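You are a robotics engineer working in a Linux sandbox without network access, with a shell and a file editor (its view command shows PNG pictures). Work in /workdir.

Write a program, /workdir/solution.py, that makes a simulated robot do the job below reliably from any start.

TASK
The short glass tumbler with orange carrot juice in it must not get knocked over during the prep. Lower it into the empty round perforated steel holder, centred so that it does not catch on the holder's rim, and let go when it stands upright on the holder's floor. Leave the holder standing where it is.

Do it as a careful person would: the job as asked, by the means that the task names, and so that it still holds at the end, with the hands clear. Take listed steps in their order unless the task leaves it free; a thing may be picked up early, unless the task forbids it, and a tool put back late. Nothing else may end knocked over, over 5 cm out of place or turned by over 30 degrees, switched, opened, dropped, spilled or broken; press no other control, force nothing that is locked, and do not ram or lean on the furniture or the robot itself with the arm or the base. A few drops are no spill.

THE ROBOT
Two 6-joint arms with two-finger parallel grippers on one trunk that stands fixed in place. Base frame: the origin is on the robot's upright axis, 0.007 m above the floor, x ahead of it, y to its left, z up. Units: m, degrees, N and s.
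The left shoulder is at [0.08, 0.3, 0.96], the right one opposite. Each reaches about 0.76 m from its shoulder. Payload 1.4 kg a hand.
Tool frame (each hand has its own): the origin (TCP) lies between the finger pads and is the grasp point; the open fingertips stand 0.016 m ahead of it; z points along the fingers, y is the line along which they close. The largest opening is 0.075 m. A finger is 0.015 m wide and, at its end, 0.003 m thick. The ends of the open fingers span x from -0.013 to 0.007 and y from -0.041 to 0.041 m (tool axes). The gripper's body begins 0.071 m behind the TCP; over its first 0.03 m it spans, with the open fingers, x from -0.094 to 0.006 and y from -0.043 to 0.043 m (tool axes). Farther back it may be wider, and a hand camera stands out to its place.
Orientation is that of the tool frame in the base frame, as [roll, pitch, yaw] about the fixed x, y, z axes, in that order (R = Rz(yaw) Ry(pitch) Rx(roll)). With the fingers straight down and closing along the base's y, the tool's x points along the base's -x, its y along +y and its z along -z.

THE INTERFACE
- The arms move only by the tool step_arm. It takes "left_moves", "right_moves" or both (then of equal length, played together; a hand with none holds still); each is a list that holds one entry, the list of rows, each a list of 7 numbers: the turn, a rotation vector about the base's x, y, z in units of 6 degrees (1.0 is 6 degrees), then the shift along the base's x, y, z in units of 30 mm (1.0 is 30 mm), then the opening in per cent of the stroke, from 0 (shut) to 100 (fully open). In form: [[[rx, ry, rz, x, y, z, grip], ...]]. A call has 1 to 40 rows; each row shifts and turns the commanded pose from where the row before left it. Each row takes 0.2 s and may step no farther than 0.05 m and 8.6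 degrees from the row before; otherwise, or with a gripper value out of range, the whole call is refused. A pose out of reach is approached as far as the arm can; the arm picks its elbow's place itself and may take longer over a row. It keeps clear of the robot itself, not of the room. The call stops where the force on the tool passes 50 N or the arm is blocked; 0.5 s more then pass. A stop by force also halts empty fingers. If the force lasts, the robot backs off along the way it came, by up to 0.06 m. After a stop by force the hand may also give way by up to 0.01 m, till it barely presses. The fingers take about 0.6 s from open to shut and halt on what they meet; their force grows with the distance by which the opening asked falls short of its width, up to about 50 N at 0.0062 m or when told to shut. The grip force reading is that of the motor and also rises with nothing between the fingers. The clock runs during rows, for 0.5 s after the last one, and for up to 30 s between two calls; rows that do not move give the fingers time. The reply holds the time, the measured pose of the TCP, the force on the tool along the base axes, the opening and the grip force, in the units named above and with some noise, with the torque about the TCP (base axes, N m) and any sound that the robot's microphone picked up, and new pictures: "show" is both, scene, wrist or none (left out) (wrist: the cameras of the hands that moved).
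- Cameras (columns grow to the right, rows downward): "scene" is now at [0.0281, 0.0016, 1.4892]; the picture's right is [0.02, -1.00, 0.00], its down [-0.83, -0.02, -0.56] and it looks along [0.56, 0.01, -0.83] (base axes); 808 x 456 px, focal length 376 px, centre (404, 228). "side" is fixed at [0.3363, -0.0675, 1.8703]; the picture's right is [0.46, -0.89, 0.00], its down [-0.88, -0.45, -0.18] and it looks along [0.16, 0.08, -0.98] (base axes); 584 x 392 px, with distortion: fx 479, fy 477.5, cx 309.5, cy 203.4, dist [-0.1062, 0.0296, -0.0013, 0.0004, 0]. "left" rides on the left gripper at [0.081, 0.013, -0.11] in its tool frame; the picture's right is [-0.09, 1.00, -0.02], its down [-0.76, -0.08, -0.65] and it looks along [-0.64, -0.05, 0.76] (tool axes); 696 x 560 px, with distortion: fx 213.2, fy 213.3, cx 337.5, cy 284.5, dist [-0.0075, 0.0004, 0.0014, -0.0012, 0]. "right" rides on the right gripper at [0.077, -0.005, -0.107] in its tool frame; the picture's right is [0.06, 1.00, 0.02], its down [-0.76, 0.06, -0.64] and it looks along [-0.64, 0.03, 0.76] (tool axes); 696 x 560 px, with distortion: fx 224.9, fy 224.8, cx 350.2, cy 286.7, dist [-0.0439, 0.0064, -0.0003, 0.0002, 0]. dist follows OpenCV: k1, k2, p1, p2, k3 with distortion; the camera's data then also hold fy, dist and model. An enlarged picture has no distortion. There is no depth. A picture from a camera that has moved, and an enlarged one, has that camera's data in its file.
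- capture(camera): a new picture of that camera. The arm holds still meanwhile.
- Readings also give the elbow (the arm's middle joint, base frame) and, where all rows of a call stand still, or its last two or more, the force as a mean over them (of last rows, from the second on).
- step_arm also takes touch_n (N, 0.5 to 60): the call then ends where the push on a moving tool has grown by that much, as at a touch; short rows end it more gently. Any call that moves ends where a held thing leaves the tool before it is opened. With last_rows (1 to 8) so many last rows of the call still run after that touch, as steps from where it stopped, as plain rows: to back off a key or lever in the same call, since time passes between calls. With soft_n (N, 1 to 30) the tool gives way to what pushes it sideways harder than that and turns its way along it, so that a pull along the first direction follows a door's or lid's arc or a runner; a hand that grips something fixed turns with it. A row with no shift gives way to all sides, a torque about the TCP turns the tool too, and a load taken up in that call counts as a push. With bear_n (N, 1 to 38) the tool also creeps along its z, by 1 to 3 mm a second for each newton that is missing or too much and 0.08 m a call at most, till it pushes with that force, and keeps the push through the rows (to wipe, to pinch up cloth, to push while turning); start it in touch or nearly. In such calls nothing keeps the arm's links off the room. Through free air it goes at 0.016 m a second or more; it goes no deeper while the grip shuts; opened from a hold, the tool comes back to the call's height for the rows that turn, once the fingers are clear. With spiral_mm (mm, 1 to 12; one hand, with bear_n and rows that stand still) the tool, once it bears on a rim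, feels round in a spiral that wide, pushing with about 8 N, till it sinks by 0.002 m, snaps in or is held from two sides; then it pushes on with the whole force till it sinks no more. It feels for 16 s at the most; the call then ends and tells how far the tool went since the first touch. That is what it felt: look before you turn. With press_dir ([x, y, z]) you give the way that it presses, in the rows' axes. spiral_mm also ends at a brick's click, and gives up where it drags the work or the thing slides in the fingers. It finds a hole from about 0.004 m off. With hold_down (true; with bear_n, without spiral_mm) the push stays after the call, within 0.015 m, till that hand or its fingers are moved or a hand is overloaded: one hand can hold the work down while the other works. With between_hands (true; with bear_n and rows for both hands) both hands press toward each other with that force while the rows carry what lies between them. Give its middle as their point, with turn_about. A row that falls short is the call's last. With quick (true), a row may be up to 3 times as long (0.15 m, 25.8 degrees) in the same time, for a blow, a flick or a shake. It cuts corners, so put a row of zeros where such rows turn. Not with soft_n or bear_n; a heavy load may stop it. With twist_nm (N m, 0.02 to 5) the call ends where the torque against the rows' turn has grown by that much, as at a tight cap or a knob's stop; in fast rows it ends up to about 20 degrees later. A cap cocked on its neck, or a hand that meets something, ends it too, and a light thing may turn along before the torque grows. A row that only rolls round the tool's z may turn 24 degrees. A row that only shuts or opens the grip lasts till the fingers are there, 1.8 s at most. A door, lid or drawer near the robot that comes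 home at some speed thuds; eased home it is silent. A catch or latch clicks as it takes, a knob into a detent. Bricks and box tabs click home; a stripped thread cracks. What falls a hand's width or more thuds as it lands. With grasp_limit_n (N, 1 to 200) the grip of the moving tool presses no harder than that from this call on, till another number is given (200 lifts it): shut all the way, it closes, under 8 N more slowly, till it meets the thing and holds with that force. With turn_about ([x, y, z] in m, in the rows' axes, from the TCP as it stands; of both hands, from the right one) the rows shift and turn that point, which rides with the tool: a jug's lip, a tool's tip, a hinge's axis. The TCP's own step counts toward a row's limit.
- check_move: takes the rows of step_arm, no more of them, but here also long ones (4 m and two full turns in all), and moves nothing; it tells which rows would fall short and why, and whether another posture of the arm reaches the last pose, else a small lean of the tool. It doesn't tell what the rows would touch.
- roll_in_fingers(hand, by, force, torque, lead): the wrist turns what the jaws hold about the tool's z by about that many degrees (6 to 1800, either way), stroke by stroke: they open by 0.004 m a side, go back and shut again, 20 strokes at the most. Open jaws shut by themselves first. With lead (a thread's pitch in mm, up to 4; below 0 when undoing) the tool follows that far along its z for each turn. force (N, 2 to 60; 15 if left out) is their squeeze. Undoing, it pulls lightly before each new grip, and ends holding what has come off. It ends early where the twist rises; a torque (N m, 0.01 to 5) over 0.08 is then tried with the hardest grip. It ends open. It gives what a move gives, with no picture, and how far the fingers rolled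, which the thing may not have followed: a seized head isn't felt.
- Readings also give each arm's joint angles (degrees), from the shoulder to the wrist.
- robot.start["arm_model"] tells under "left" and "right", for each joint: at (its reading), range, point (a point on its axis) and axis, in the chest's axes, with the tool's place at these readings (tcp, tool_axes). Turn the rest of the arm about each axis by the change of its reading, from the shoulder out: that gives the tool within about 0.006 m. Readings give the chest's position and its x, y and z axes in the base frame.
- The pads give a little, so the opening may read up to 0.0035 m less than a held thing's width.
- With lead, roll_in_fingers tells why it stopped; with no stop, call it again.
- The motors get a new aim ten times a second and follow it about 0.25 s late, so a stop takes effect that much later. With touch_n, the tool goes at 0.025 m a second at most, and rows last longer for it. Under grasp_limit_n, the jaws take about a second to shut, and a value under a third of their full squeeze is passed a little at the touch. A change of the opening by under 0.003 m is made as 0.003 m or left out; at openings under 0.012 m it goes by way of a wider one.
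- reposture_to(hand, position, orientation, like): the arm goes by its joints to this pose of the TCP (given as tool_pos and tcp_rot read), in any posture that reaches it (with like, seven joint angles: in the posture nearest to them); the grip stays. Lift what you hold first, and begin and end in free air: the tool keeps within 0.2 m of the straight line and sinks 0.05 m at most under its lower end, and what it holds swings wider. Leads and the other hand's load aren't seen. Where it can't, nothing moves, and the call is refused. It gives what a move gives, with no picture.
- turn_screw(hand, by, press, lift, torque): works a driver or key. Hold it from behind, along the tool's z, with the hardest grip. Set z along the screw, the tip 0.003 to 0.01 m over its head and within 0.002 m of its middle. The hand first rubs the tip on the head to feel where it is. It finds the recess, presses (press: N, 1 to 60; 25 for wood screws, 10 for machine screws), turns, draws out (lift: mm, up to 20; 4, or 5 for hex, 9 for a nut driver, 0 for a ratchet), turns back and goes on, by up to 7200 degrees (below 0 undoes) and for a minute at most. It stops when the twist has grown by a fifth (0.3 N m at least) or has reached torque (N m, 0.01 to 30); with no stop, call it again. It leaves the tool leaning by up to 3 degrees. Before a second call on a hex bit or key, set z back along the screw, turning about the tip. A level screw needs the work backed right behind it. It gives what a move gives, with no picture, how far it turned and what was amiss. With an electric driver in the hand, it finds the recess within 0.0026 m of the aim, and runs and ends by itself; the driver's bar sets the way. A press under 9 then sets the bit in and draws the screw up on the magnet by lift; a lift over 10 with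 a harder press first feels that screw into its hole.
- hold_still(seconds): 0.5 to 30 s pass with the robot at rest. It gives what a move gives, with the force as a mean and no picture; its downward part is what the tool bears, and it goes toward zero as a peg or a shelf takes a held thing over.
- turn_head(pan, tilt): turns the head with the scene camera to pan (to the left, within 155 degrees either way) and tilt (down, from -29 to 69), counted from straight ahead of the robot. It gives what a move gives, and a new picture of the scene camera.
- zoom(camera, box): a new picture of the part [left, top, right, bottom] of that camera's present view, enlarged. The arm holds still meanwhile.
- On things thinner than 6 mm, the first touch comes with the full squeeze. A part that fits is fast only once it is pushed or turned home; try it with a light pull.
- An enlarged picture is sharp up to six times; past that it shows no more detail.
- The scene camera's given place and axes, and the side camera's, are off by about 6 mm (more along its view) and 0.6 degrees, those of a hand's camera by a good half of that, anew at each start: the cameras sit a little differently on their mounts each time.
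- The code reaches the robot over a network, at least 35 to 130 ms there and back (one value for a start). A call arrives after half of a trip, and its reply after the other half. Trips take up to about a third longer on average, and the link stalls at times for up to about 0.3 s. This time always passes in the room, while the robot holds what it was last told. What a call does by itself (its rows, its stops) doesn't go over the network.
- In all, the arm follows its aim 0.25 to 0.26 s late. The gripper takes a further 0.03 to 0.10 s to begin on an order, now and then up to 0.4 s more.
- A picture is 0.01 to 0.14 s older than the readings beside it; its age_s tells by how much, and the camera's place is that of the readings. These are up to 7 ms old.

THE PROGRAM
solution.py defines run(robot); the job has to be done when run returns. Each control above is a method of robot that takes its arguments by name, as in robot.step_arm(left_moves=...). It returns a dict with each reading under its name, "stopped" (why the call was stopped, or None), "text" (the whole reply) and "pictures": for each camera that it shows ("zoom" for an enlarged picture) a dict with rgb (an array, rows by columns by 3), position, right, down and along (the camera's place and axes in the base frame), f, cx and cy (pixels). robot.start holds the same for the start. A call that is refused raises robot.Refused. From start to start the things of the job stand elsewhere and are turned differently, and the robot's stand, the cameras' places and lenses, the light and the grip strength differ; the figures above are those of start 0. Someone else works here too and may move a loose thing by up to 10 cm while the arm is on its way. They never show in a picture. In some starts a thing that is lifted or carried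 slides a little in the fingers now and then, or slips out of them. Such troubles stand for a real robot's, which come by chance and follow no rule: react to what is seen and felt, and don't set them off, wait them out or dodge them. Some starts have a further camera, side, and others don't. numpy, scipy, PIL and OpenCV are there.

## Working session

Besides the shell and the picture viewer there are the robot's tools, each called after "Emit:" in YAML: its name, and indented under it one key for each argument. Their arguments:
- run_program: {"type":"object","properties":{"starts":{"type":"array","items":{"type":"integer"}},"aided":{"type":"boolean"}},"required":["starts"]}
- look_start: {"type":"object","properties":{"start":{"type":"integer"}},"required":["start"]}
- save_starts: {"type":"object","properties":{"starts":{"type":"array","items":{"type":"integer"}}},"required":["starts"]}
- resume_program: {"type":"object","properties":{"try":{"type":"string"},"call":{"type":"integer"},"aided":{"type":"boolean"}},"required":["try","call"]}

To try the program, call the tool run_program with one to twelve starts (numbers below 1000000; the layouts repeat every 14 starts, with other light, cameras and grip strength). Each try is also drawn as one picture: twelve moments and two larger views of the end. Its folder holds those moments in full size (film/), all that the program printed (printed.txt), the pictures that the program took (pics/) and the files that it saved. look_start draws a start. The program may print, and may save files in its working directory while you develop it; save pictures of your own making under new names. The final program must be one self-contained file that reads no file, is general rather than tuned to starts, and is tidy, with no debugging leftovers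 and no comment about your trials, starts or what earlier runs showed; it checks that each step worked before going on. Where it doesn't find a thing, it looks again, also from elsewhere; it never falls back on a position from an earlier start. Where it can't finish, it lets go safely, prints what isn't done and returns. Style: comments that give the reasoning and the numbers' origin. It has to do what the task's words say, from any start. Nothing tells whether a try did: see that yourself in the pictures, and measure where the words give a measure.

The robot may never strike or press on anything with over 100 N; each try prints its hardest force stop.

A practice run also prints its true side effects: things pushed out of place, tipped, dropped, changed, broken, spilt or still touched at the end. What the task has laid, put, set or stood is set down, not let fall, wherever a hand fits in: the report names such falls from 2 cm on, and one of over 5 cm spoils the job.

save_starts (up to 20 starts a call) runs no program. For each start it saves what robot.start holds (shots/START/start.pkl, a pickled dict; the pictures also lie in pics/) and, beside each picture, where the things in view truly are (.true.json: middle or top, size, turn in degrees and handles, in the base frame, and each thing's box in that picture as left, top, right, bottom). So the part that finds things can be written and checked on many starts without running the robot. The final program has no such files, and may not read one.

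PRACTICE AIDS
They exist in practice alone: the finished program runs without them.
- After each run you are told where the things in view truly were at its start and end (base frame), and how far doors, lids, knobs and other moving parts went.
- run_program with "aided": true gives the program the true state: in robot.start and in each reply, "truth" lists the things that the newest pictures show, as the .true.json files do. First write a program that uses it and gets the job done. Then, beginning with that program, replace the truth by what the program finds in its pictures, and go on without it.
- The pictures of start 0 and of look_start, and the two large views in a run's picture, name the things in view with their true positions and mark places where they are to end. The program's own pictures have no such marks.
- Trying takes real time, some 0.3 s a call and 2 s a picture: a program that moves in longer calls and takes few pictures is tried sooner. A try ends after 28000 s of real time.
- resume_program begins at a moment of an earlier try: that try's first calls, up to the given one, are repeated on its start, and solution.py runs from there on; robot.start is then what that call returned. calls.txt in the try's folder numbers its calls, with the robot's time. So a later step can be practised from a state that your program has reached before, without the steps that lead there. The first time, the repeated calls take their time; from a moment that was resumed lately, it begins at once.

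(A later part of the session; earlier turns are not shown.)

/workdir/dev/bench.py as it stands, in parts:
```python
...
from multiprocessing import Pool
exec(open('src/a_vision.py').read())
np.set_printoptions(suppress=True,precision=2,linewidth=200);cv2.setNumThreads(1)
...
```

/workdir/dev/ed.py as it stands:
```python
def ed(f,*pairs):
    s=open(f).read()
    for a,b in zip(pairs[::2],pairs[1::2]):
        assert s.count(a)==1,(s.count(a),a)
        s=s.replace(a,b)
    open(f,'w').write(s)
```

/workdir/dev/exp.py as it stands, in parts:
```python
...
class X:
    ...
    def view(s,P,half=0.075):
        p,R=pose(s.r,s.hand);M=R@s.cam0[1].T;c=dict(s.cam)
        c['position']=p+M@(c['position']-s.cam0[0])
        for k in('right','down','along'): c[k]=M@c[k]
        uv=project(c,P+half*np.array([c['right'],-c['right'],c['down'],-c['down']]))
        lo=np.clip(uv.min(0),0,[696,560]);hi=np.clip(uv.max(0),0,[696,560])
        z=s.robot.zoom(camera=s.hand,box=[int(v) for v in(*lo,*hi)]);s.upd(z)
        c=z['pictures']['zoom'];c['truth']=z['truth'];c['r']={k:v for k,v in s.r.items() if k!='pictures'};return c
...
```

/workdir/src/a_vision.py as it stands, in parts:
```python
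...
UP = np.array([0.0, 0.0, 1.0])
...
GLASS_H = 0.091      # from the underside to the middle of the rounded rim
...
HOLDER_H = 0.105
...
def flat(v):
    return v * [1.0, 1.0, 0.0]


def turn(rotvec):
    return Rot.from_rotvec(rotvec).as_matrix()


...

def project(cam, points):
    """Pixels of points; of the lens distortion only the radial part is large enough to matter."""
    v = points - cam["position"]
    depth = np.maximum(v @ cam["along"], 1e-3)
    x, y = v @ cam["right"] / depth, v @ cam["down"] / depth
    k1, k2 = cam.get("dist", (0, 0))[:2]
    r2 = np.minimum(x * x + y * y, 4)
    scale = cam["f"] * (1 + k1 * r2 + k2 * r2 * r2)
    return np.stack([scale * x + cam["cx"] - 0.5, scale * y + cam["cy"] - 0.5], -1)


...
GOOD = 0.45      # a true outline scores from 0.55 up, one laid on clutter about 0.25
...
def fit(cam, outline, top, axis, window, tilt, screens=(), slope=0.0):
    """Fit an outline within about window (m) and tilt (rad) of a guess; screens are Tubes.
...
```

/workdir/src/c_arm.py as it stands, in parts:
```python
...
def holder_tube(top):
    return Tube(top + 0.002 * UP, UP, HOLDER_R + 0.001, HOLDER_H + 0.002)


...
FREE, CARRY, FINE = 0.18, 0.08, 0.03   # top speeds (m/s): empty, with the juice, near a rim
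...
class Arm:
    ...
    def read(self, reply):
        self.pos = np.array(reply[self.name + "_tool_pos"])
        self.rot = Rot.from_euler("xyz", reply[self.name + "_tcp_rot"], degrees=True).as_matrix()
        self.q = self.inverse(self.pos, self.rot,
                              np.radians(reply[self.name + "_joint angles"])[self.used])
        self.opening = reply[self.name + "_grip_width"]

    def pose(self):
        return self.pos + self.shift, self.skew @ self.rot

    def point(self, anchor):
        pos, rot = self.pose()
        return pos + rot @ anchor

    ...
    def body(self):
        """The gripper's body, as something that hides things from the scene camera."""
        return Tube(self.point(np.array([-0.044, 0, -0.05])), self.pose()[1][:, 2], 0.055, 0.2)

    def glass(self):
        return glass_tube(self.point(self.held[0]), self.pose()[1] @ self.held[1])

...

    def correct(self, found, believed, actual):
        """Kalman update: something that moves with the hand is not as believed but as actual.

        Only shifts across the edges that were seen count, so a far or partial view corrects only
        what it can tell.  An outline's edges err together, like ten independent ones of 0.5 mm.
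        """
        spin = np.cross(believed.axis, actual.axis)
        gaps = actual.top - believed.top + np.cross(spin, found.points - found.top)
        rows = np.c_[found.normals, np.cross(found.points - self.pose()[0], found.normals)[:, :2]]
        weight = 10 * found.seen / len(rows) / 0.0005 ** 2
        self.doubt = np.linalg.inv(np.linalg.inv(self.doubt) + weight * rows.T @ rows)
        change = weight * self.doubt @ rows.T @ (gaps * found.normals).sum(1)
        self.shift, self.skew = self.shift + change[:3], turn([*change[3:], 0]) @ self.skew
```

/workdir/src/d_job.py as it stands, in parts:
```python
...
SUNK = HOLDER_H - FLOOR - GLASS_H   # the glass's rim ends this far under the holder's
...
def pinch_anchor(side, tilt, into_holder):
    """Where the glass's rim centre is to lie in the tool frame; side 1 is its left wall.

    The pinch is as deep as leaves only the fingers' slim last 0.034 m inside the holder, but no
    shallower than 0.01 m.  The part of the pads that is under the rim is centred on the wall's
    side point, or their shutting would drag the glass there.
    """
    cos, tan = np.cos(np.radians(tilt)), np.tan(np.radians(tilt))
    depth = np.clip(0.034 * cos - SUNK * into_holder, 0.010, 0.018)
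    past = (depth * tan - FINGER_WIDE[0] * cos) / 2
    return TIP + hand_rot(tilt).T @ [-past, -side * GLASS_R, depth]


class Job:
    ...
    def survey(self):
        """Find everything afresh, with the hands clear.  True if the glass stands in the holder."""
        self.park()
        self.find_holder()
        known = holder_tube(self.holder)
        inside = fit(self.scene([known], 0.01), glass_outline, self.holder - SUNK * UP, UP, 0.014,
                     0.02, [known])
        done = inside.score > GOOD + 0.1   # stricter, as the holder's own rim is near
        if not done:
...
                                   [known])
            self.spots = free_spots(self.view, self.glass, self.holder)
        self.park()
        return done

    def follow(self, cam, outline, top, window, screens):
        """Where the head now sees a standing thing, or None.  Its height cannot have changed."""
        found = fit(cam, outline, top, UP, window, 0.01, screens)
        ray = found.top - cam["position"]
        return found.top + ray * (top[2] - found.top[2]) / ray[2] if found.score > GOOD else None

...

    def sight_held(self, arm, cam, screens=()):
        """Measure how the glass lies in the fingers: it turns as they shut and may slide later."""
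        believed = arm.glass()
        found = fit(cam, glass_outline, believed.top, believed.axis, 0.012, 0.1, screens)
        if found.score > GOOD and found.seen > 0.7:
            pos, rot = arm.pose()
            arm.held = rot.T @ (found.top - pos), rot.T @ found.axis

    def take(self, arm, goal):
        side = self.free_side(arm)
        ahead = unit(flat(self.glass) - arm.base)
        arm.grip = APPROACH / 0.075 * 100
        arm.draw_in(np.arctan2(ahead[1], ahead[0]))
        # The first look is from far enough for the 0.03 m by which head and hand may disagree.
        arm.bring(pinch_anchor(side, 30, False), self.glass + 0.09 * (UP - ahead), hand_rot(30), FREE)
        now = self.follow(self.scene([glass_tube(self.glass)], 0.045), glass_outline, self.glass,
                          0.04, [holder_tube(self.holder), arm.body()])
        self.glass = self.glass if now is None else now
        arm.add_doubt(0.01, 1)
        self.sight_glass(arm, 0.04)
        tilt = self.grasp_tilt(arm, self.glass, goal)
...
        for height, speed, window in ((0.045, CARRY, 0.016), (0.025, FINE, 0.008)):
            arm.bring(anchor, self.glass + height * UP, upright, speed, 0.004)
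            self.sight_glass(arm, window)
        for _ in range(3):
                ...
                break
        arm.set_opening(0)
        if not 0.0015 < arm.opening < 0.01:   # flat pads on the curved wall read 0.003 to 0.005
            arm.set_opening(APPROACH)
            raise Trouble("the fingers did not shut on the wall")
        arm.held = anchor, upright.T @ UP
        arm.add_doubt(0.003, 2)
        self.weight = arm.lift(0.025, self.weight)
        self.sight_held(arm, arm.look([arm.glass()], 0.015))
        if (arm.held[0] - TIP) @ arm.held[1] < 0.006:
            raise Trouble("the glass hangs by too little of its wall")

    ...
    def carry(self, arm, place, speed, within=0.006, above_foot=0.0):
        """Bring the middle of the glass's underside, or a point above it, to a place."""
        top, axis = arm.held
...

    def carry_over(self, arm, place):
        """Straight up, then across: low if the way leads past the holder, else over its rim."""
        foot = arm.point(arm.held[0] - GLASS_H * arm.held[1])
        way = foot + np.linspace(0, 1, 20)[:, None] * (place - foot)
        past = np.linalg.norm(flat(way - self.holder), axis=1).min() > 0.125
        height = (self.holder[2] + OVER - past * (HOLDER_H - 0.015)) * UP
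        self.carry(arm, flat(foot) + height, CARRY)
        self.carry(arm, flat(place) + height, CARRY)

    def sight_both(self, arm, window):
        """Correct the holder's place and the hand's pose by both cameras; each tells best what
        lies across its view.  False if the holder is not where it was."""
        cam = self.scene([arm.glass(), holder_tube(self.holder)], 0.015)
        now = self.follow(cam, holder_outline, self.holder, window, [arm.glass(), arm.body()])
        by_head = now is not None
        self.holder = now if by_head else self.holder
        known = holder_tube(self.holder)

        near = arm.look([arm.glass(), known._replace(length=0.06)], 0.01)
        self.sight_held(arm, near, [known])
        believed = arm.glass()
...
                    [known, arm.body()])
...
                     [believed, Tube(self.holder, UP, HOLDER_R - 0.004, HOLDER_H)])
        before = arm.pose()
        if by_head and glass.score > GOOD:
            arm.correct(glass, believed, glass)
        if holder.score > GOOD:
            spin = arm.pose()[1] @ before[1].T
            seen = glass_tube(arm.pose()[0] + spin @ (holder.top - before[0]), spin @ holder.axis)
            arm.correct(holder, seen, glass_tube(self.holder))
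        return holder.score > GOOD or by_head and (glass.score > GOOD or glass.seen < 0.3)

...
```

```bash
cd /workdir && python - <<'E'
exec(open('dev/ed.py').read())
ed('src/a_vision.py','''def project(cam, points):''','''def at_height(eye, point, height):
    """The point moved along its line of sight to a height: one picture tells distance worst."""
    return point + (point - eye) * (height - point[2]) / (point - eye)[2]


def project(cam, points):''')
s=open('src/c_arm.py').read()
i=s.index('    def correct(self')
s=s[:i]+'''    def update(self, rows, gaps, noise):
        """Kalman update by measured gaps, each of which is its row times the pose's error."""
        self.doubt = np.linalg.inv(np.linalg.inv(self.doubt) + rows.T @ rows / noise ** 2)
        change = self.doubt @ rows.T @ gaps / noise ** 2
        self.shift, self.skew = self.shift + change[:3], turn([*change[3:], 0]) @ self.skew

    def correct(self, found, believed, actual):
        """Something that moves with the hand is not as believed but as actual.

        Only shifts across the edges that were seen count, so a far or partial view corrects only
        what it can tell.  An outline's edges err together, like ten independent ones of 0.7 mm.
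        """
        spin = np.cross(believed.axis, actual.axis)
        gaps = actual.top - believed.top + np.cross(spin, found.points - found.top)
        rows = np.c_[found.normals, np.cross(found.points - self.pose()[0], found.normals)[:, :2]]
        self.update(rows, (gaps * found.normals).sum(1), 0.0007 * np.sqrt(len(rows) / found.seen / 10))

    def sight_held(self, cam, screens=()):
        """Measure how the glass lies in the fingers, for it turns as they shut and may slide
        later.  The juice in it is a spirit level for the hand, good to 0.7 degrees."""
        believed = self.glass()
        found = fit(cam, glass_outline, believed.top, believed.axis, 0.012, 0.08, screens, 0.05)
        if found.score > GOOD and found.seen > 0.85:
            pos, rot = self.pose()
            self.held = rot.T @ (found.top - pos), rot.T @ found.axis
            self.update(np.eye(5)[3:], np.cross(found.up, UP)[:2], np.radians(0.7))
'''
open('src/c_arm.py','w').write(s)
s=open('src/d_job.py').read()
i=s.index('    def sight_held(');j=s.index('    def take(')
s=s[:i]+s[j:]
s=s.replace('self.sight_held(arm, ','arm.sight_held(')
open('src/d_job.py','w').write(s)
ed('src/d_job.py',
"slim last 0.034 m","slim last 0.039 m","shallower than 0.01 m","shallower than 0.012 m",
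"np.clip(0.034 * cos - SUNK * into_holder, 0.010, 0.018)","np.clip(0.039 * cos - SUNK * into_holder, 0.012, 0.022)",
"""        ray = found.top - cam["position"]
        return found.top + ray * (top[2] - found.top[2]) / ray[2] if""","""        return at_height(cam["position"], found.top, top[2]) if""",
"""            self.spots = free_spots""","""            level = (self.glass[2] - GLASS_H + self.holder[2] - HOLDER_H) / 2   # one worktop for both
            self.glass = at_height(self.view["position"], self.glass, level + GLASS_H)
            self.holder = at_height(self.view["position"], self.holder, level + HOLDER_H)
            self.spots = free_spots""",
"                    [known, arm.body()])","                    [known, arm.body()], 0.01)",
"[holder_tube(self.holder), arm.body()])\n        if found","[holder_tube(self.holder), arm.body()], 0.01)\n        if found",
"self.carry(arm, flat(foot) + height, CARRY)","self.carry(arm, flat(foot) + height, FINE)")
E
sh build.sh
```

```text
(no output)
```

Emit:
run_program:
  starts: [1,11,23,24,27,28,30,31]
  aided: true

```text
start 1: the program ran to its end; ended at 111 s after 89 calls; force stops 0; side effects: glass tipped; spilled 79 ml or g; something was spilt; picture: runs/014_start1/film.png
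truly, at the start (base frame, m): tumbler middle [0.477, -0.093, 0.948], turned -172.0 degrees; cutlery holder top [0.459, 0.089, 0.904], turned 42.0 degrees; measuring jug middle [0.486, -0.366, 0.974], turned 18.0 degrees; steel cutlery holder middle [0.459, 0.089, 0.955], turned 42.0 degrees; tea towel middle [0.502, 0.544, 0.904], its own corners [[0.383, 0.38, 0.903], [0.388, 0.382, 0.904], [0.387, 0.388, 0.906], [0.387, 0.393, 0.908]], 26% lying open; tongs middle [0.657, 0.186, 0.917], turned -86.0 degrees; spinach leaf middle [0.633, -0.493, 0.984], turned -115.0 degrees; kale sprig middle [0.641, -0.515, 0.968], turned -80.0 degrees; spinach leaf middle [0.649, -0.439, 0.981], turned -132.0 degrees; carrot chunk middle [0.658, -0.443, 0.968], turned -112.0 degrees; kale sprig middle [0.677, -0.51, 0.993], turned 172.0 degrees; kale sprig middle [0.67, -0.482, 0.945], turned 63.0 degrees
truly, at the end (base frame, m): tumbler middle [0.535, -0.214, 0.939], turned -163.0 degrees; measuring jug middle [0.486, -0.366, 0.974], turned 18.0 degrees; tea towel middle [0.502, 0.544, 0.904], its own corners [[0.383, 0.38, 0.903], [0.388, 0.382, 0.904], [0.387, 0.388, 0.906], [0.387, 0.393, 0.908]], 26% lying open; spinach leaf middle [0.633, -0.493, 0.984], turned -115.0 degrees; spinach leaf middle [0.649, -0.439, 0.981], turned -132.0 degrees; kale sprig middle [0.641, -0.515, 0.968], turned -80.0 degrees; carrot chunk middle [0.658, -0.443, 0.968], turned -112.0 degrees; kale sprig middle [0.677, -0.51, 0.993], turned 172.0 degrees; carrot chunk middle [0.686, -0.422, 0.978], turned -107.0 degrees; kale sprig middle [0.67, -0.482, 0.945], turned 63.0 degrees; steel cutlery holder middle [0.459, 0.089, 0.955], turned 42.0 degrees; kale sprig middle [0.695, -0.36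, 0.976], turned -79.0 degrees; kale sprig middle [0.697, -0.388, 0.954], turned -146.0 degrees; apple piece middle [0.688, -0.282, 0.99], turned -101.0 degrees
Starting over: stopped in row 7 (right hand): the held thing left the tool; the commanded pose is now the measured one
Starting over: stopped in row 15 (right hand): the held thing left the tool; the commanded pose is now the measured one
Not done: the glass is not in the holder, because the glass is nowhere to be seen
 | T g-h [  76. -303.  -16.] tilt 87 g [0.535, -0.214, 0.939] h [0.459, 0.089]

start 11: the program ran to its end; ended at 83 s after 71 calls; force stops 0; side effects: glass tipped; spilled 79 ml or g; something was spilt; picture: runs/014_start11/film.png
truly, at the start (base frame, m): tumbler middle [0.468, -0.1, 0.958], turned 36.0 degrees; cutlery holder top [0.452, 0.144, 0.915], turned 143.0 degrees; deli tub lid middle [0.45, 0.341, 1.004], turned 125.0 degrees; small deli tub middle [0.45, 0.341, 0.959], turned 125.0 degrees; tea towel middle [0.461, 0.607, 0.915], its own corners [[0.364, 0.43, 0.913], [0.369, 0.432, 0.915], [0.367, 0.438, 0.916], [0.367, 0.443, 0.919]], 26% lying open; cotton candy middle [0.568, -0.266, 1.004], turned -145.0 degrees; second prep counter cupboard door middle [0.444, -0.302, 0.518], turned to 0.0 degrees (shut 0.0, open 94.0); steel cutlery holder middle [0.452, 0.144, 0.965], turned 143.0 degrees; pulp cup middle [0.66, -0.092, 0.966], turned -113.0 degrees; spinach leaf middle [0.723, -0.404, 0.994], turned -107.0 degrees
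truly, at the end (base frame, m): tumbler middle [0.543, 0.007, 0.95], turned -30.0 degrees; cutlery holder top [0.452, 0.144, 0.915], turned 143.0 degrees; deli tub lid middle [0.45, 0.341, 1.004], turned 125.0 degrees; small deli tub middle [0.45, 0.341, 0.959], turned 125.0 degrees; tea towel middle [0.461, 0.607, 0.915], its own corners [[0.364, 0.43, 0.913], [0.369, 0.432, 0.915], [0.367, 0.438, 0.916], [0.367, 0.443, 0.919]], 26% lying open; cotton candy middle [0.568, -0.266, 1.004], turned -145.0 degrees; steel cutlery holder middle [0.452, 0.144, 0.965], turned 143.0 degrees
truly, parts that move: second prep counter cupboard door turns from 0 (shut) to 94 (open) degrees: 0 at the start, 0 to 0 on the way, 0 at the end
Starting over: stopped in row 10 (left hand): the held thing left the tool; the commanded pose is now the measured one
Not done: the glass is not in the holder, because the glass is nowhere to be seen
 | T g-h [  91. -137.  -15.] tilt 87 g [0.543, 0.007, 0.95] h [0.452, 0.144]

start 23: the program ran to its end; ended at 156 s after 111 calls; force stops 0; side effects: none; picture: runs/014_start23/film.png
truly, at the start (base frame, m): tumbler middle [0.628, -0.109, 0.955], turned -132.0 degrees; cutlery holder top [0.609, 0.107, 0.911], turned 14.0 degrees; steel cutlery holder middle [0.609, 0.107, 0.962], turned 14.0 degrees; tea towel middle [0.649, 0.549, 0.912], its own corners [[0.55, 0.372, 0.91], [0.554, 0.374, 0.912], [0.553, 0.381, 0.913], [0.552, 0.386, 0.915]], 26% lying open; pulp cup middle [0.796, 0.179, 0.966], turned -143.0 degrees; second prep counter cupboard door middle [0.619, -0.361, 0.514], turned to 0.0 degrees (shut 0.0, open 94.0)
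truly, at the end (base frame, m): tumbler middle [0.619, 0.113, 0.959], turned -108.0 degrees; cutlery holder top [0.61, 0.106, 0.911], turned 18.0 degrees; tea towel middle [0.649, 0.549, 0.912], its own corners [[0.55, 0.372, 0.91], [0.554, 0.374, 0.912], [0.553, 0.381, 0.913], [0.552, 0.386, 0.915]], 26% lying open
truly, parts that move: second prep counter cupboard door turns from 0 (shut) to 94 (open) degrees: 0 at the start, 0 to 0 on the way, 0 at the end
Done: the glass stands in the holder.
 | T g-h [ 9.  7. -3.] tilt 0 g [0.619, 0.113, 0.959] h [0.61, 0.106]

start 24: the program ran to its end; ended at 156 s after 104 calls; force stops 0; side effects: none; picture: runs/014_start24/film.png
truly, at the start (base frame, m): tumbler middle [0.611, -0.196, 0.95], turned 1.0 degrees; cutlery holder top [0.615, 0.128, 0.906], turned -84.0 degrees; red pitcher middle [0.591, -0.45, 1.032], turned -44.0 degrees; steel cutlery holder middle [0.615, 0.128, 0.957], turned -84.0 degrees; pitcher lid middle [0.574, -0.433, 1.175], turned -44.0 degrees; second prep counter cupboard door middle [0.504, -0.331, 0.509], turned to 0.0 degrees (shut 0.0, open 94.0); tea towel middle [0.706, 0.556, 0.906], its own corners [[0.575, 0.402, 0.904], [0.58, 0.403, 0.906], [0.58, 0.41, 0.908], [0.58, 0.415, 0.91]], 26% lying open; spinach leaf middle [0.776, -0.436, 0.983], turned -136.0 degrees; spinach leaf middle [0.756, -0.488, 0.986], turned -119.0 degrees; carrot chunk middle [0.784, -0.44, 0.969], turned -117.0 degrees; kale sprig middle [0.762, -0.51, 0.969], turned -84.0 degrees; olive oil bottle middle [0.78, -0.104, 1.0], turned -156.0 degrees; kale sprig middle [0.793, -0.48, 0.947], turned 59.0 degrees; apple piece middle [0.827, -0.282, 0.992], turned -105.0 degrees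; kale sprig middle [0.828, -0.36, 0.978], turned -84.0 degrees; carrot chunk middle [0.814, -0.422, 0.98], turned -112.0 degrees
truly, at the end (base frame, m): tumbler middle [0.614, 0.12, 0.954], turned 33.0 degrees; cutlery holder top [0.615, 0.129, 0.906], turned -84.0 degrees; pitcher lid middle [0.574, -0.433, 1.175], turned -44.0 degrees; red pitcher middle [0.591, -0.45, 1.032], turned -44.0 degrees
truly, parts that move: second prep counter cupboard door turns from 0 (shut) to 94 (open) degrees: 0 at the start, 0 to 0 on the way, 0 at the end
Done: the glass stands in the holder.
 | T g-h [-1. -9. -3.] tilt 0 g [0.614, 0.12, 0.954] h [0.615, 0.129]

start 27: the program ran to its end; ended at 98 s after 69 calls; force stops 0; side effects: none; picture: runs/014_start27/film.png
truly, at the start (base frame, m): tumbler middle [0.55, 0.018, 0.954], turned -40.0 degrees; steel cutlery holder middle [0.507, 0.308, 0.961], turned -71.0 degrees; tea towel middle [0.459, 0.687, 0.91], its own corners [[0.36, 0.511, 0.909], [0.365, 0.513, 0.91], [0.363, 0.52, 0.912], [0.363, 0.525, 0.914]], 26% lying open; second prep counter cupboard door middle [0.428, -0.222, 0.513], turned to 0.0 degrees (shut 0.0, open 94.0); spinach leaf middle [0.705, -0.328, 0.989], turned -108.0 degrees; kale sprig middle [0.716, -0.349, 0.974], turned -73.0 degrees; spinach leaf middle [0.716, -0.273, 0.986], turned -121.0 degrees; carrot chunk middle [0.724, -0.276, 0.973], turned -106.0 degrees; kale sprig middle [0.741, -0.314, 0.951], turned 69.0 degrees
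truly, at the end (base frame, m): tumbler middle [0.513, 0.3, 0.958], turned -10.0 degrees; steel cutlery holder middle [0.508, 0.308, 0.961], turned -71.0 degrees; tea towel middle [0.459, 0.687, 0.91], its own corners [[0.36, 0.511, 0.909], [0.365, 0.513, 0.91], [0.363, 0.52, 0.912], [0.363, 0.525, 0.914]], 26% lying open
truly, parts that move: second prep counter cupboard door turns from 0 (shut) to 94 (open) degrees: 0 at the start, 0 to 0 on the way, 0 at the end; juicer dial turns from 0 (shut) to 60 (open) degrees: 0 at the start, 0 to 0 on the way, 0 at the end; top left prep counter drawer slides from 0 (shut) to 825 (open) mm: 0 at the start, 0 to 0 on the way, 0 at the end
Done: the glass stands in the holder.
 | T g-h [ 5. -8. -3.] tilt 0 g [0.513, 0.3, 0.958] h [0.508, 0.308]

start 28: the program ran to its end; ended at 152 s after 109 calls; force stops 0; side effects: none; picture: runs/014_start28/film.png
truly, at the start (base frame, m): tumbler middle [0.546, -0.18, 0.949], turned -161.0 degrees; cutlery holder top [0.595, 0.172, 0.906], turned -146.0 degrees; steel cutlery holder middle [0.595, 0.172, 0.956], turned -146.0 degrees; tea towel middle [0.551, 0.541, 0.906], its own corners [[0.432, 0.378, 0.904], [0.436, 0.38, 0.906], [0.435, 0.386, 0.907], [0.436, 0.391, 0.909]], 26% lying open; second prep counter cupboard door middle [0.411, -0.358, 0.509], turned to 0.0 degrees (shut 0.0, open 94.0); carrot chunk middle [0.699, -0.447, 0.968], turned -112.0 degrees; spinach leaf middle [0.673, -0.497, 0.985], turned -115.0 degrees; apple piece middle [0.73, -0.286, 0.992], turned -101.0 degrees; kale sprig middle [0.731, -0.365, 0.977], turned -76.0 degrees; kale sprig middle [0.681, -0.519, 0.969], turned -80.0 degrees
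truly, at the end (base frame, m): tumbler middle [0.598, 0.161, 0.953], turned -120.0 degrees; cutlery holder top [0.595, 0.172, 0.906], turned -146.0 degrees; tea towel middle [0.551, 0.541, 0.906], its own corners [[0.432, 0.378, 0.904], [0.436, 0.38, 0.906], [0.435, 0.386, 0.907], [0.436, 0.391, 0.909]], 26% lying open; spinach leaf middle [0.673, -0.497, 0.985], turned -115.0 degrees; spinach leaf middle [0.69, -0.444, 0.981], turned -127.0 degrees; kale sprig middle [0.681, -0.519, 0.969], turned -80.0 degrees; carrot chunk middle [0.699, -0.447, 0.968], turned -112.0 degrees
truly, parts that move: second prep counter cupboard door turns from 0 (shut) to 94 (open) degrees: 0 at the start, 0 to 0 on the way, 0 at the end; juicer dial turns from 0 (shut) to 60 (open) degrees: 0 at the start, 0 to 0 on the way, 0 at the end; juicer auger turns from 0 (shut) to 360 (open) degrees: 0 at the start, 0 to 0 on the way, 0 at the end; top left prep counter drawer slides from 0 (shut) to 825 (open) mm: 0 at the start, 0 to 0 on the way, 0 at the end
Done: the glass stands in the holder.
 | T g-h [  3. -11.  -3.] tilt 0 g [0.598, 0.161, 0.953] h [0.595, 0.172]

start 30: the program ran to its end; ended at 126 s after 89 calls; force stops 0; side effects: none; picture: runs/014_start30/film.png
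truly, at the start (base frame, m): tumbler middle [0.625, -0.076, 0.966], turned -39.0 degrees; cutlery holder top [0.467, 0.044, 0.922], turned 142.0 degrees; water bottle middle [0.498, 0.236, 1.007], turned -149.0 degrees; white bottle cap middle [0.498, 0.236, 1.089], turned -149.0 degrees; steel cutlery holder middle [0.467, 0.044, 0.973], turned 142.0 degrees; deli tub lid middle [0.53, -0.269, 1.012], turned 12.0 degrees; tea towel middle [0.508, 0.572, 0.923], its own corners [[0.382, 0.414, 0.921], [0.387, 0.415, 0.922], [0.386, 0.422, 0.924], [0.387, 0.427, 0.926]], 26% lying open; spinach leaf middle [0.592, -0.47, 1.001], turned -117.0 degrees; small deli tub middle [0.53, -0.269, 0.966], turned 12.0 degrees; kale sprig middle [0.599, -0.492, 0.986], turned -82.0 degrees; spinach leaf middle [0.61, -0.417, 0.999], turned -134.0 degrees; carrot chunk middle [0.619, -0.421, 0.986], turned -115.0 degrees; kale sprig middle [0.635, -0.489, 1.011], turned 169.0 degrees; kale sprig middle [0.629, -0.461, 0.964], turned 60.0 degrees; carrot chunk middle [0.648, -0.402, 0.996], turned -110.0 degrees; tongs middle [0.703, 0.168, 0.935], turned -44.0 degrees
truly, at the end (base frame, m): tumbler middle [0.468, 0.05, 0.97], turned -32.0 degrees; cutlery holder top [0.467, 0.045, 0.922], turned 142.0 degrees; white bottle cap middle [0.498, 0.236, 1.089], turned -149.0 degrees; deli tub lid middle [0.53, -0.269, 1.012], turned 12.0 degrees; water bottle middle [0.498, 0.236, 1.007], turned -149.0 degrees; spinach leaf middle [0.592, -0.47, 1.001], turned -117.0 degrees; small deli tub middle [0.53, -0.269, 0.966], turned 12.0 degrees; tea towel middle [0.508, 0.572, 0.923], its own corners [[0.382, 0.414, 0.921], [0.387, 0.415, 0.922], [0.386, 0.422, 0.924], [0.387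, 0.427, 0.926]], 26% lying open; spinach leaf middle [0.61, -0.417, 0.999], turned -134.0 degrees; kale sprig middle [0.599, -0.492, 0.986], turned -82.0 degrees; carrot chunk middle [0.619, -0.421, 0.986], turned -115.0 degrees; kale sprig middle [0.635, -0.489, 1.011], turned 169.0 degrees; carrot chunk middle [0.648, -0.402, 0.996], turned -110.0 degrees; kale sprig middle [0.629, -0.461, 0.964], turned 60.0 degrees; kale sprig middle [0.654, -0.34, 0.994], turned -77.0 degrees; kale sprig middle [0.661, -0.368, 0.972], turned -150.0 degrees
Starting over: stopped in row 8 (right hand): the held thing left the tool; the commanded pose is now the measured one
Done: the glass stands in the holder.
 | T g-h [ 1.  5. -3.] tilt 0 g [0.468, 0.05, 0.97] h [0.467, 0.045]

start 31: the program ran to its end; ended at 89 s after 62 calls; force stops 0; side effects: none; picture: runs/014_start31/film.png
truly, at the start (base frame, m): tumbler middle [0.448, -0.003, 0.965], turned 153.0 degrees; cooking spray can middle [0.5, 0.357, 1.018], turned -117.0 degrees; grey spray cap middle [0.5, 0.357, 1.106], turned -117.0 degrees; steel cutlery holder middle [0.513, 0.154, 0.972], turned -116.0 degrees; marker pen middle [0.348, -0.694, 0.928], turned -66.0 degrees; tongs middle [0.691, 0.389, 0.934], turned -75.0 degrees; spinach leaf middle [0.635, -0.293, 1.001], turned -119.0 degrees; kale sprig middle [0.641, -0.316, 0.985], turned -84.0 degrees
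truly, at the end (base frame, m): tumbler middle [0.518, 0.145, 0.969], turned 177.0 degrees; grey spray cap middle [0.5, 0.357, 1.106], turned -117.0 degrees; cooking spray can middle [0.5, 0.357, 1.018], turned -117.0 degrees; marker pen middle [0.348, -0.694, 0.928], turned -66.0 degrees; spinach leaf middle [0.635, -0.293, 1.001], turned -119.0 degrees; kale sprig middle [0.641, -0.316, 0.985], turned -84.0 degrees; steel cutlery holder middle [0.513, 0.155, 0.972], turned -117.0 degrees; kale sprig middle [0.678, -0.314, 1.011], turned 167.0 degrees; spinach leaf middle [0.655, -0.241, 0.998], turned -133.0 degrees
Done: the glass stands in the holder.
 | T g-h [  5. -10.  -3.] tilt 0 g [0.518, 0.145, 0.969] h [0.513, 0.155]
```

```bash
cd /workdir && ls && wc -l src/*.py && cat src/d_job.py
```

```text
__pycache__
build.sh
dev
ls_starts.py
my
pics
runs
shots
solution.py
src
start0
  246 src/a_vision.py
   96 src/b_search.py
  299 src/c_arm.py
  349 src/d_job.py
  990 total


# ---------------------------------------------------------------- the job

SUNK = HOLDER_H - FLOOR - GLASS_H   # the glass's rim ends this far under the holder's
OVER = 0.025       # the glass's underside passes this far over the holder's rim
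APPROACH = 0.03    # opening with which the fingers go down over the wall


def pinch_anchor(side, tilt, into_holder):
    """Where the glass's rim centre is to lie in the tool frame; side 1 is its left wall.

    The pinch is as deep as leaves only the fingers' slim last 0.039 m inside the holder, but no
    shallower than 0.012 m.  The part of the pads that is under the rim is centred on the wall's
    side point, or their shutting would drag the glass there.
    """
    cos, tan = np.cos(np.radians(tilt)), np.tan(np.radians(tilt))
    depth = np.clip(0.039 * cos - SUNK * into_holder, 0.012, 0.022)
    past = (depth * tan - FINGER_WIDE[0] * cos) / 2
    return TIP + hand_rot(tilt).T @ [-past, -side * GLASS_R, depth]


class Job:
    def __init__(self, robot):
        self.robot = robot
        self.arms = [Arm(robot, name) for name in ("left", "right")]
        self.view = None     # the scene camera's last whole picture
        self.holder = None   # rim centres, as last seen
        self.glass = None
        self.spots = None    # other places where the glass could stand
        self.weight = 0.3    # as a load of the arms; guessed low, so that the first lift is gentle

    # -- finding the things

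    def scene(self, tubes, margin):
        return zoom_on(self.robot, "scene", self.view, tubes, margin)

    def park(self):
        for arm in self.arms:
            arm.park()

    def views(self):
        """Whole pictures from one place after another, each with the means to look closer."""
        for pan, tilt in ((0, 48), (10, 56), (-10, 56), (0, 48)):
            self.view = self.robot.turn_head(pan=pan, tilt=tilt)["pictures"]["scene"]
            yield self.view, self.scene
            self.park()
        for arm in self.arms:
            if not any(other.held for other in self.arms):
                arm.draw_in(-arm.outward * np.radians(30))
                cam = self.robot.capture(camera=arm.name)["pictures"][arm.name]
                yield arm.from_tool(arm.to_tool(cam)), arm.look
                arm.park()

    def find(self, name, last_seen, guesses, tube, outline, genuine, screens=()):
        for view, closer in self.views():
            for guess in ([] if last_seen is None else [last_seen]) + guesses(view):
                cam = closer([tube(guess)], 0.02)
                found = fit(cam, outline, guess, UP, 0.03, 0.03, screens)
                if found.score > GOOD and genuine(cam, found):
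                    return found.top
        raise Trouble(f"the {name} is nowhere to be seen")

    def find_holder(self):
        self.holder = self.find("holder", self.holder, holder_guesses, holder_tube, holder_outline,
                                is_perforated)

    def survey(self):
        """Find everything afresh, with the hands clear.  True if the glass stands in the holder."""
        self.park()
        self.find_holder()
        known = holder_tube(self.holder)
        inside = fit(self.scene([known], 0.01), glass_outline, self.holder - SUNK * UP, UP, 0.014,
                     0.02, [known])
        done = inside.score > GOOD + 0.1   # stricter, as the holder's own rim is near
        if not done:
            self.glass = self.find("glass", None, glass_guesses, glass_tube, glass_outline, has_juice,
                                   [known])
            level = (self.glass[2] - GLASS_H + self.holder[2] - HOLDER_H) / 2   # one worktop for both
            self.glass = at_height(self.view["position"], self.glass, level + GLASS_H)
            self.holder = at_height(self.view["position"], self.holder, level + HOLDER_H)
            self.spots = free_spots(self.view, self.glass, self.holder)
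        self.park()
        return done

    def follow(self, cam, outline, top, window, screens):
        """Where the head now sees a standing thing, or None.  Its height cannot have changed."""
        found = fit(cam, outline, top, UP, window, 0.01, screens)
        return at_height(cam["position"], found.top, top[2]) if found.score > GOOD else None

    # -- planning

    def grasp_tilt(self, arm, glass, goal):
        """The hand's tilt for taking the glass to a goal.  The less, the more room the outer
        finger has in the holder, but the glass must be upright at both ends of its way, and up
        to 38 degrees are worth keeping it upright over the holder's rim as well."""
        ends = max(arm.least_tilt(place - 0.012 * UP) for place in (glass, goal))
        return max(30, ends + 3, min(arm.least_tilt(goal + 0.11 * UP), 38))

    def free_side(self, arm):
        """Pinch the wall away from the head's line of sight, unless the holder is too near it."""
        def room(side):
            ahead = unit(flat(self.glass) - arm.base)
            wall = self.glass + side * GLASS_R * np.cross(UP, ahead)
            finger, camera = wall + side * 0.03 * np.cross(UP, ahead) - 0.015 * ahead, wall - 0.13 * ahead
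            return min(np.linalg.norm(flat(part - self.holder)) - HOLDER_R - half
                       for part, half in ((finger, 0), (camera, 0.01)))
        return max((arm.outward, -arm.outward), key=lambda side: min(room(side), 0.015))

    def plan(self):
        """Which arm takes the glass next, and to which spot (None: into the holder).

        Where no arm reaches both things with a tilt that fits well into the holder, the glass is
        first stood on a spot from which one does.  Costs are in degrees of awkward tilt: over 42
        in the holder and over 50 on the worktop; a further grasp counts as 7.
        """
        goal = self.holder - SUNK * UP
        direct = [self.grasp_tilt(arm, self.glass, goal) for arm in self.arms]
        spots = self.spots[np.linalg.norm(flat(self.spots - goal), axis=1) > 0.13]
        if len(spots):
            fetch, insert = [], []
            for arm in self.arms:
                radii = np.linspace(0.3, 0.75, 16)
                tilts = [arm.least_tilt(arm.base + [r, 0, spots[0, 2] - 0.012]) + 3 for r in radii]
                there = np.interp(np.linalg.norm(flat(spots) - arm.base, axis=1), radii, tilts)
                fetch.append(np.maximum(there, self.grasp_tilt(arm, self.glass, self.glass)))
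                insert.append(np.maximum(there, self.grasp_tilt(arm, goal, goal)))
            cost = (7 + np.maximum(np.min(insert, 0) - 42, 0) + np.maximum(np.min(fetch, 0) - 50, 0)
                    + 10 * np.linalg.norm(spots - self.glass, axis=1))
            best = (cost + 0.3 * np.min(insert, 0)).argmin()
            if cost[best] < min(direct) - 42:
                return self.arms[np.argmin(fetch, 0)[best]], spots[best]
        if min(direct) > 68:
            raise Trouble("no arm reaches both the glass and the holder")
        return self.arms[np.argmin(direct)], None

    # -- taking the glass

    def sight_glass(self, arm, window):
        """Correct the hand's pose by the standing glass, which also tells which way is up."""
        known = glass_tube(self.glass)
        found = fit(arm.look([known], window + 0.005), glass_outline, self.glass, UP, window,
                    2.5 * window, [holder_tube(self.holder)])
        if found.score < GOOD:
            raise Trouble("the glass is no longer where it was seen")
        pos, rot = arm.pose()
        arm.correct(found, found, known)
        self.glass = arm.point(rot.T @ (found.top - pos))

    def take(self, arm, goal):
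        side = self.free_side(arm)
        ahead = unit(flat(self.glass) - arm.base)
        arm.grip = APPROACH / 0.075 * 100
        arm.draw_in(np.arctan2(ahead[1], ahead[0]))
        # The first look is from far enough for the 0.03 m by which head and hand may disagree.
        arm.bring(pinch_anchor(side, 30, False), self.glass + 0.09 * (UP - ahead), hand_rot(30), FREE)
        now = self.follow(self.scene([glass_tube(self.glass)], 0.045), glass_outline, self.glass,
                          0.04, [holder_tube(self.holder), arm.body()])
        self.glass = self.glass if now is None else now
        arm.add_doubt(0.01, 1)
        self.sight_glass(arm, 0.04)
        tilt = self.grasp_tilt(arm, self.glass, goal)
        anchor, upright = pinch_anchor(side, tilt, np.allclose(goal[:2], self.holder[:2])), hand_rot(tilt)
        for height, speed, window in ((0.045, CARRY, 0.016), (0.025, FINE, 0.008)):
            arm.bring(anchor, self.glass + height * UP, upright, speed, 0.004)
            self.sight_glass(arm, window)
        for _ in range(3):
            arm.bring(anchor, self.glass, upright, FINE, 0.002)
            self.sight_glass(arm, 0.006)
            if np.linalg.norm(arm.point(anchor) - self.glass) < 0.003:
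                break
        arm.set_opening(0)
        if not 0.0015 < arm.opening < 0.01:   # flat pads on the curved wall read 0.003 to 0.005
            arm.set_opening(APPROACH)
            raise Trouble("the fingers did not shut on the wall")
        arm.held = anchor, upright.T @ UP
        arm.add_doubt(0.003, 2)
        self.weight = arm.lift(0.025, self.weight)
        arm.sight_held(arm.look([arm.glass()], 0.015))
        if (arm.held[0] - TIP) @ arm.held[1] < 0.006:
            raise Trouble("the glass hangs by too little of its wall")

    # -- putting it down

    def carry(self, arm, place, speed, within=0.006, above_foot=0.0):
        """Bring the middle of the glass's underside, or a point above it, to a place."""
        top, axis = arm.held
        arm.bring(top - (GLASS_H - above_foot) * axis, place, arm.upright(), speed, within)

    def carry_over(self, arm, place):
        """Straight up, then across: low if the way leads past the holder, else over its rim."""
        foot = arm.point(arm.held[0] - GLASS_H * arm.held[1])
        way = foot + np.linspace(0, 1, 20)[:, None] * (place - foot)
        past = np.linalg.norm(flat(way - self.holder), axis=1).min() > 0.125
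        height = (self.holder[2] + OVER - past * (HOLDER_H - 0.015)) * UP
        self.carry(arm, flat(foot) + height, FINE)
        self.carry(arm, flat(place) + height, CARRY)

    def sight_both(self, arm, window):
        """Correct the holder's place and the hand's pose by both cameras; each tells best what
        lies across its view.  False if the holder is not where it was."""
        cam = self.scene([arm.glass(), holder_tube(self.holder)], 0.015)
        now = self.follow(cam, holder_outline, self.holder, window, [arm.glass(), arm.body()])
        by_head = now is not None
        self.holder = now if by_head else self.holder
        known = holder_tube(self.holder)

        near = arm.look([arm.glass(), known._replace(length=0.06)], 0.01)
        arm.sight_held(near, [known])
        believed = arm.glass()
        glass = fit(cam, glass_outline, believed.top, believed.axis, window, 2.5 * window,
                    [known, arm.body()], 0.01)
        holder = fit(near, holder_outline, self.holder, UP, window, 2.5 * window,
                     [believed, Tube(self.holder, UP, HOLDER_R - 0.004, HOLDER_H)])
        before = arm.pose()
        if by_head and glass.score > GOOD:
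            arm.correct(glass, believed, glass)
        if holder.score > GOOD:
            spin = arm.pose()[1] @ before[1].T
            seen = glass_tube(arm.pose()[0] + spin @ (holder.top - before[0]), spin @ holder.axis)
            arm.correct(holder, seen, glass_tube(self.holder))
        return holder.score > GOOD or by_head and (glass.score > GOOD or glass.seen < 0.3)

    def finger_room(self, arm):
        """How far off the holder's middle the glass must stand for the outer finger to open.

        The finger's widest point inside is the corner of its back at the level of the holder's rim.
        """
        top, axis = arm.held
        along = ((top - TIP) @ axis + SUNK) / -axis[2]
        thick = arm.opening / 2 + np.interp(along, FINGER_ALONG, FINGER_THICK)
        corner = flat(arm.point(TIP + [0, -np.sign(top[1]) * thick, -along]) - arm.point(top))
        reach = np.linalg.norm(corner) + 0.002
        # Leave it 0.003 m to the inside of the wall (0.052 m), or share what room there is.
        return -unit(corner) * np.clip(reach + 0.003 - 0.052, 0, (reach - 0.04) / 2)

    def lower_into_holder(self, arm):
        self.carry_over(arm, self.holder)
        for _ in range(6):
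            if not self.sight_both(arm, 0.02):
                self.find_holder()
                self.carry_over(arm, self.holder)
                continue
            glass = arm.glass()
            if np.linalg.norm(flat(glass.top - GLASS_H * glass.axis - self.holder)) < 0.004:
                break
            self.carry(arm, self.holder + 0.015 * UP, FINE, 0.003)
        else:
            raise Trouble("the glass does not come to the holder's middle")
        # It goes in centred, and makes room for the finger only as that comes down to the rim.
        for inside in (-0.006, 0.025, 0.05, 0.072, 0.088, HOLDER_H - FLOOR - 0.004):
            place = self.holder + self.finger_room(arm) * np.clip((inside - 0.025) / 0.05, 0, 1)
            self.carry(arm, place, FINE, 0.003, above_foot=inside)
            if not self.sight_both(arm, 0.008):
                raise Trouble("the holder is no longer where it was seen")
        self.stand(arm, self.holder + self.finger_room(arm) - SUNK * UP)
        self.let_go(arm, 0.013)

    def stand_on_worktop(self, arm, spot):
        self.carry_over(arm, spot)
        self.carry(arm, spot + (0.015 - GLASS_H) * UP, CARRY)
        arm.sight_held(arm.look([arm.glass()], 0.015))
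        believed = arm.glass()
        found = fit(self.scene([believed], 0.02), glass_outline, believed.top, believed.axis, 0.016,
                    0.05, [holder_tube(self.holder), arm.body()], 0.01)
        if found.score > GOOD:
            arm.correct(found, believed, found)
        self.carry(arm, spot + (0.006 - GLASS_H) * UP, FINE)
        self.stand(arm, spot)
        self.let_go(arm, 0.02)

    def stand(self, arm, place):
        """Hand the glass's weight over to what is under it, until the hand sinks no further."""
        pos, rot, _ = arm.pose_for(arm.held[0], place - 0.002 * UP, arm.upright())
        arm.move(pos, rot, FINE, touching=True)
        arm.unload()
        arm.move(pos, rot, FINE, touching=True)
        for _ in range(6):
            height = arm.pose()[0][2]
            arm.move(flat(pos) + (height - 0.004) * UP, rot, FINE, touching=True)
            if arm.pose()[0][2] > height - 0.0015:
                return
        raise Trouble("the glass finds nothing to stand on")

    def let_go(self, arm, width):
        """Ease off, open with most of the travel on the inside of the glass, and go straight up."""
        pos, rot = arm.pose()
        inward = np.sign(arm.held[0][1]) * rot[:, 1]
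        upright = arm.upright()
        arm.move(pos, rot, FINE, touching=True)
        arm.grip = width / 0.075 * 100
        arm.move(pos + 0.002 * inward, rot, FINE, touching=True)
        if arm.opening < width - 0.004:
            raise Trouble("the fingers did not open")
        arm.held = None
        tip = arm.point(TIP)
        for height in (0.025, 0.07):
            arm.bring(TIP, tip + height * UP, upright, FINE)

    # -- the whole

    def back_off(self, arm):
        """After a trouble: stand the glass on the worktop if it is still held, and get clear."""
        for _ in range(3):
            if arm.held and 0.001 < arm.opening < 0.009:
                spots = np.vstack([self.glass, self.spots])
                blocked = np.linalg.norm(flat(spots - self.holder), axis=1) < 0.105
                try:
                    self.stand_on_worktop(arm, spots[np.argmin(np.linalg.norm(spots - self.glass, axis=1) + blocked)])
                except Trouble as trouble:
                    print("Setting the glass down failed:", trouble)
        arm.unload()
        if arm.held and arm.opening > 0.001:   # no longer borne, it sinks onto what is under it
            arm.move(*arm.pose(), FINE, touching=True)
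            arm.set_opening(0.013)
        arm.held = None
        tip = arm.point(TIP)
        if tip[2] < self.holder[2] + 0.04:
            tilt = np.degrees(np.arccos(-arm.pose()[1][2, 2]))
            arm.bring(TIP, flat(tip) + (self.holder[2] + 0.05) * UP, hand_rot(tilt), FINE)

    def do(self):
        """Look, take the one next step and look again, until the glass is seen in the holder."""
        for arm in self.arms:
            arm.calibrate()
        for _ in range(10):
            if self.survey():
                return
            arm, spot = self.plan()
            try:
                if spot is None:
                    self.take(arm, self.holder - SUNK * UP)
                    self.lower_into_holder(arm)
                else:
                    self.take(arm, spot)
                    self.stand_on_worktop(arm, spot)
            except Trouble as trouble:
                print("Starting over:", trouble)
                self.back_off(arm)
        if not self.survey():
            raise Trouble("too many attempts failed")


def run(robot):
    try:
        Job(robot).do()
        print("Done: the glass stands in the holder.")
    except (Trouble, robot.Refused) as trouble:
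        print("Not done: the glass is not in the holder, because", trouble)
```

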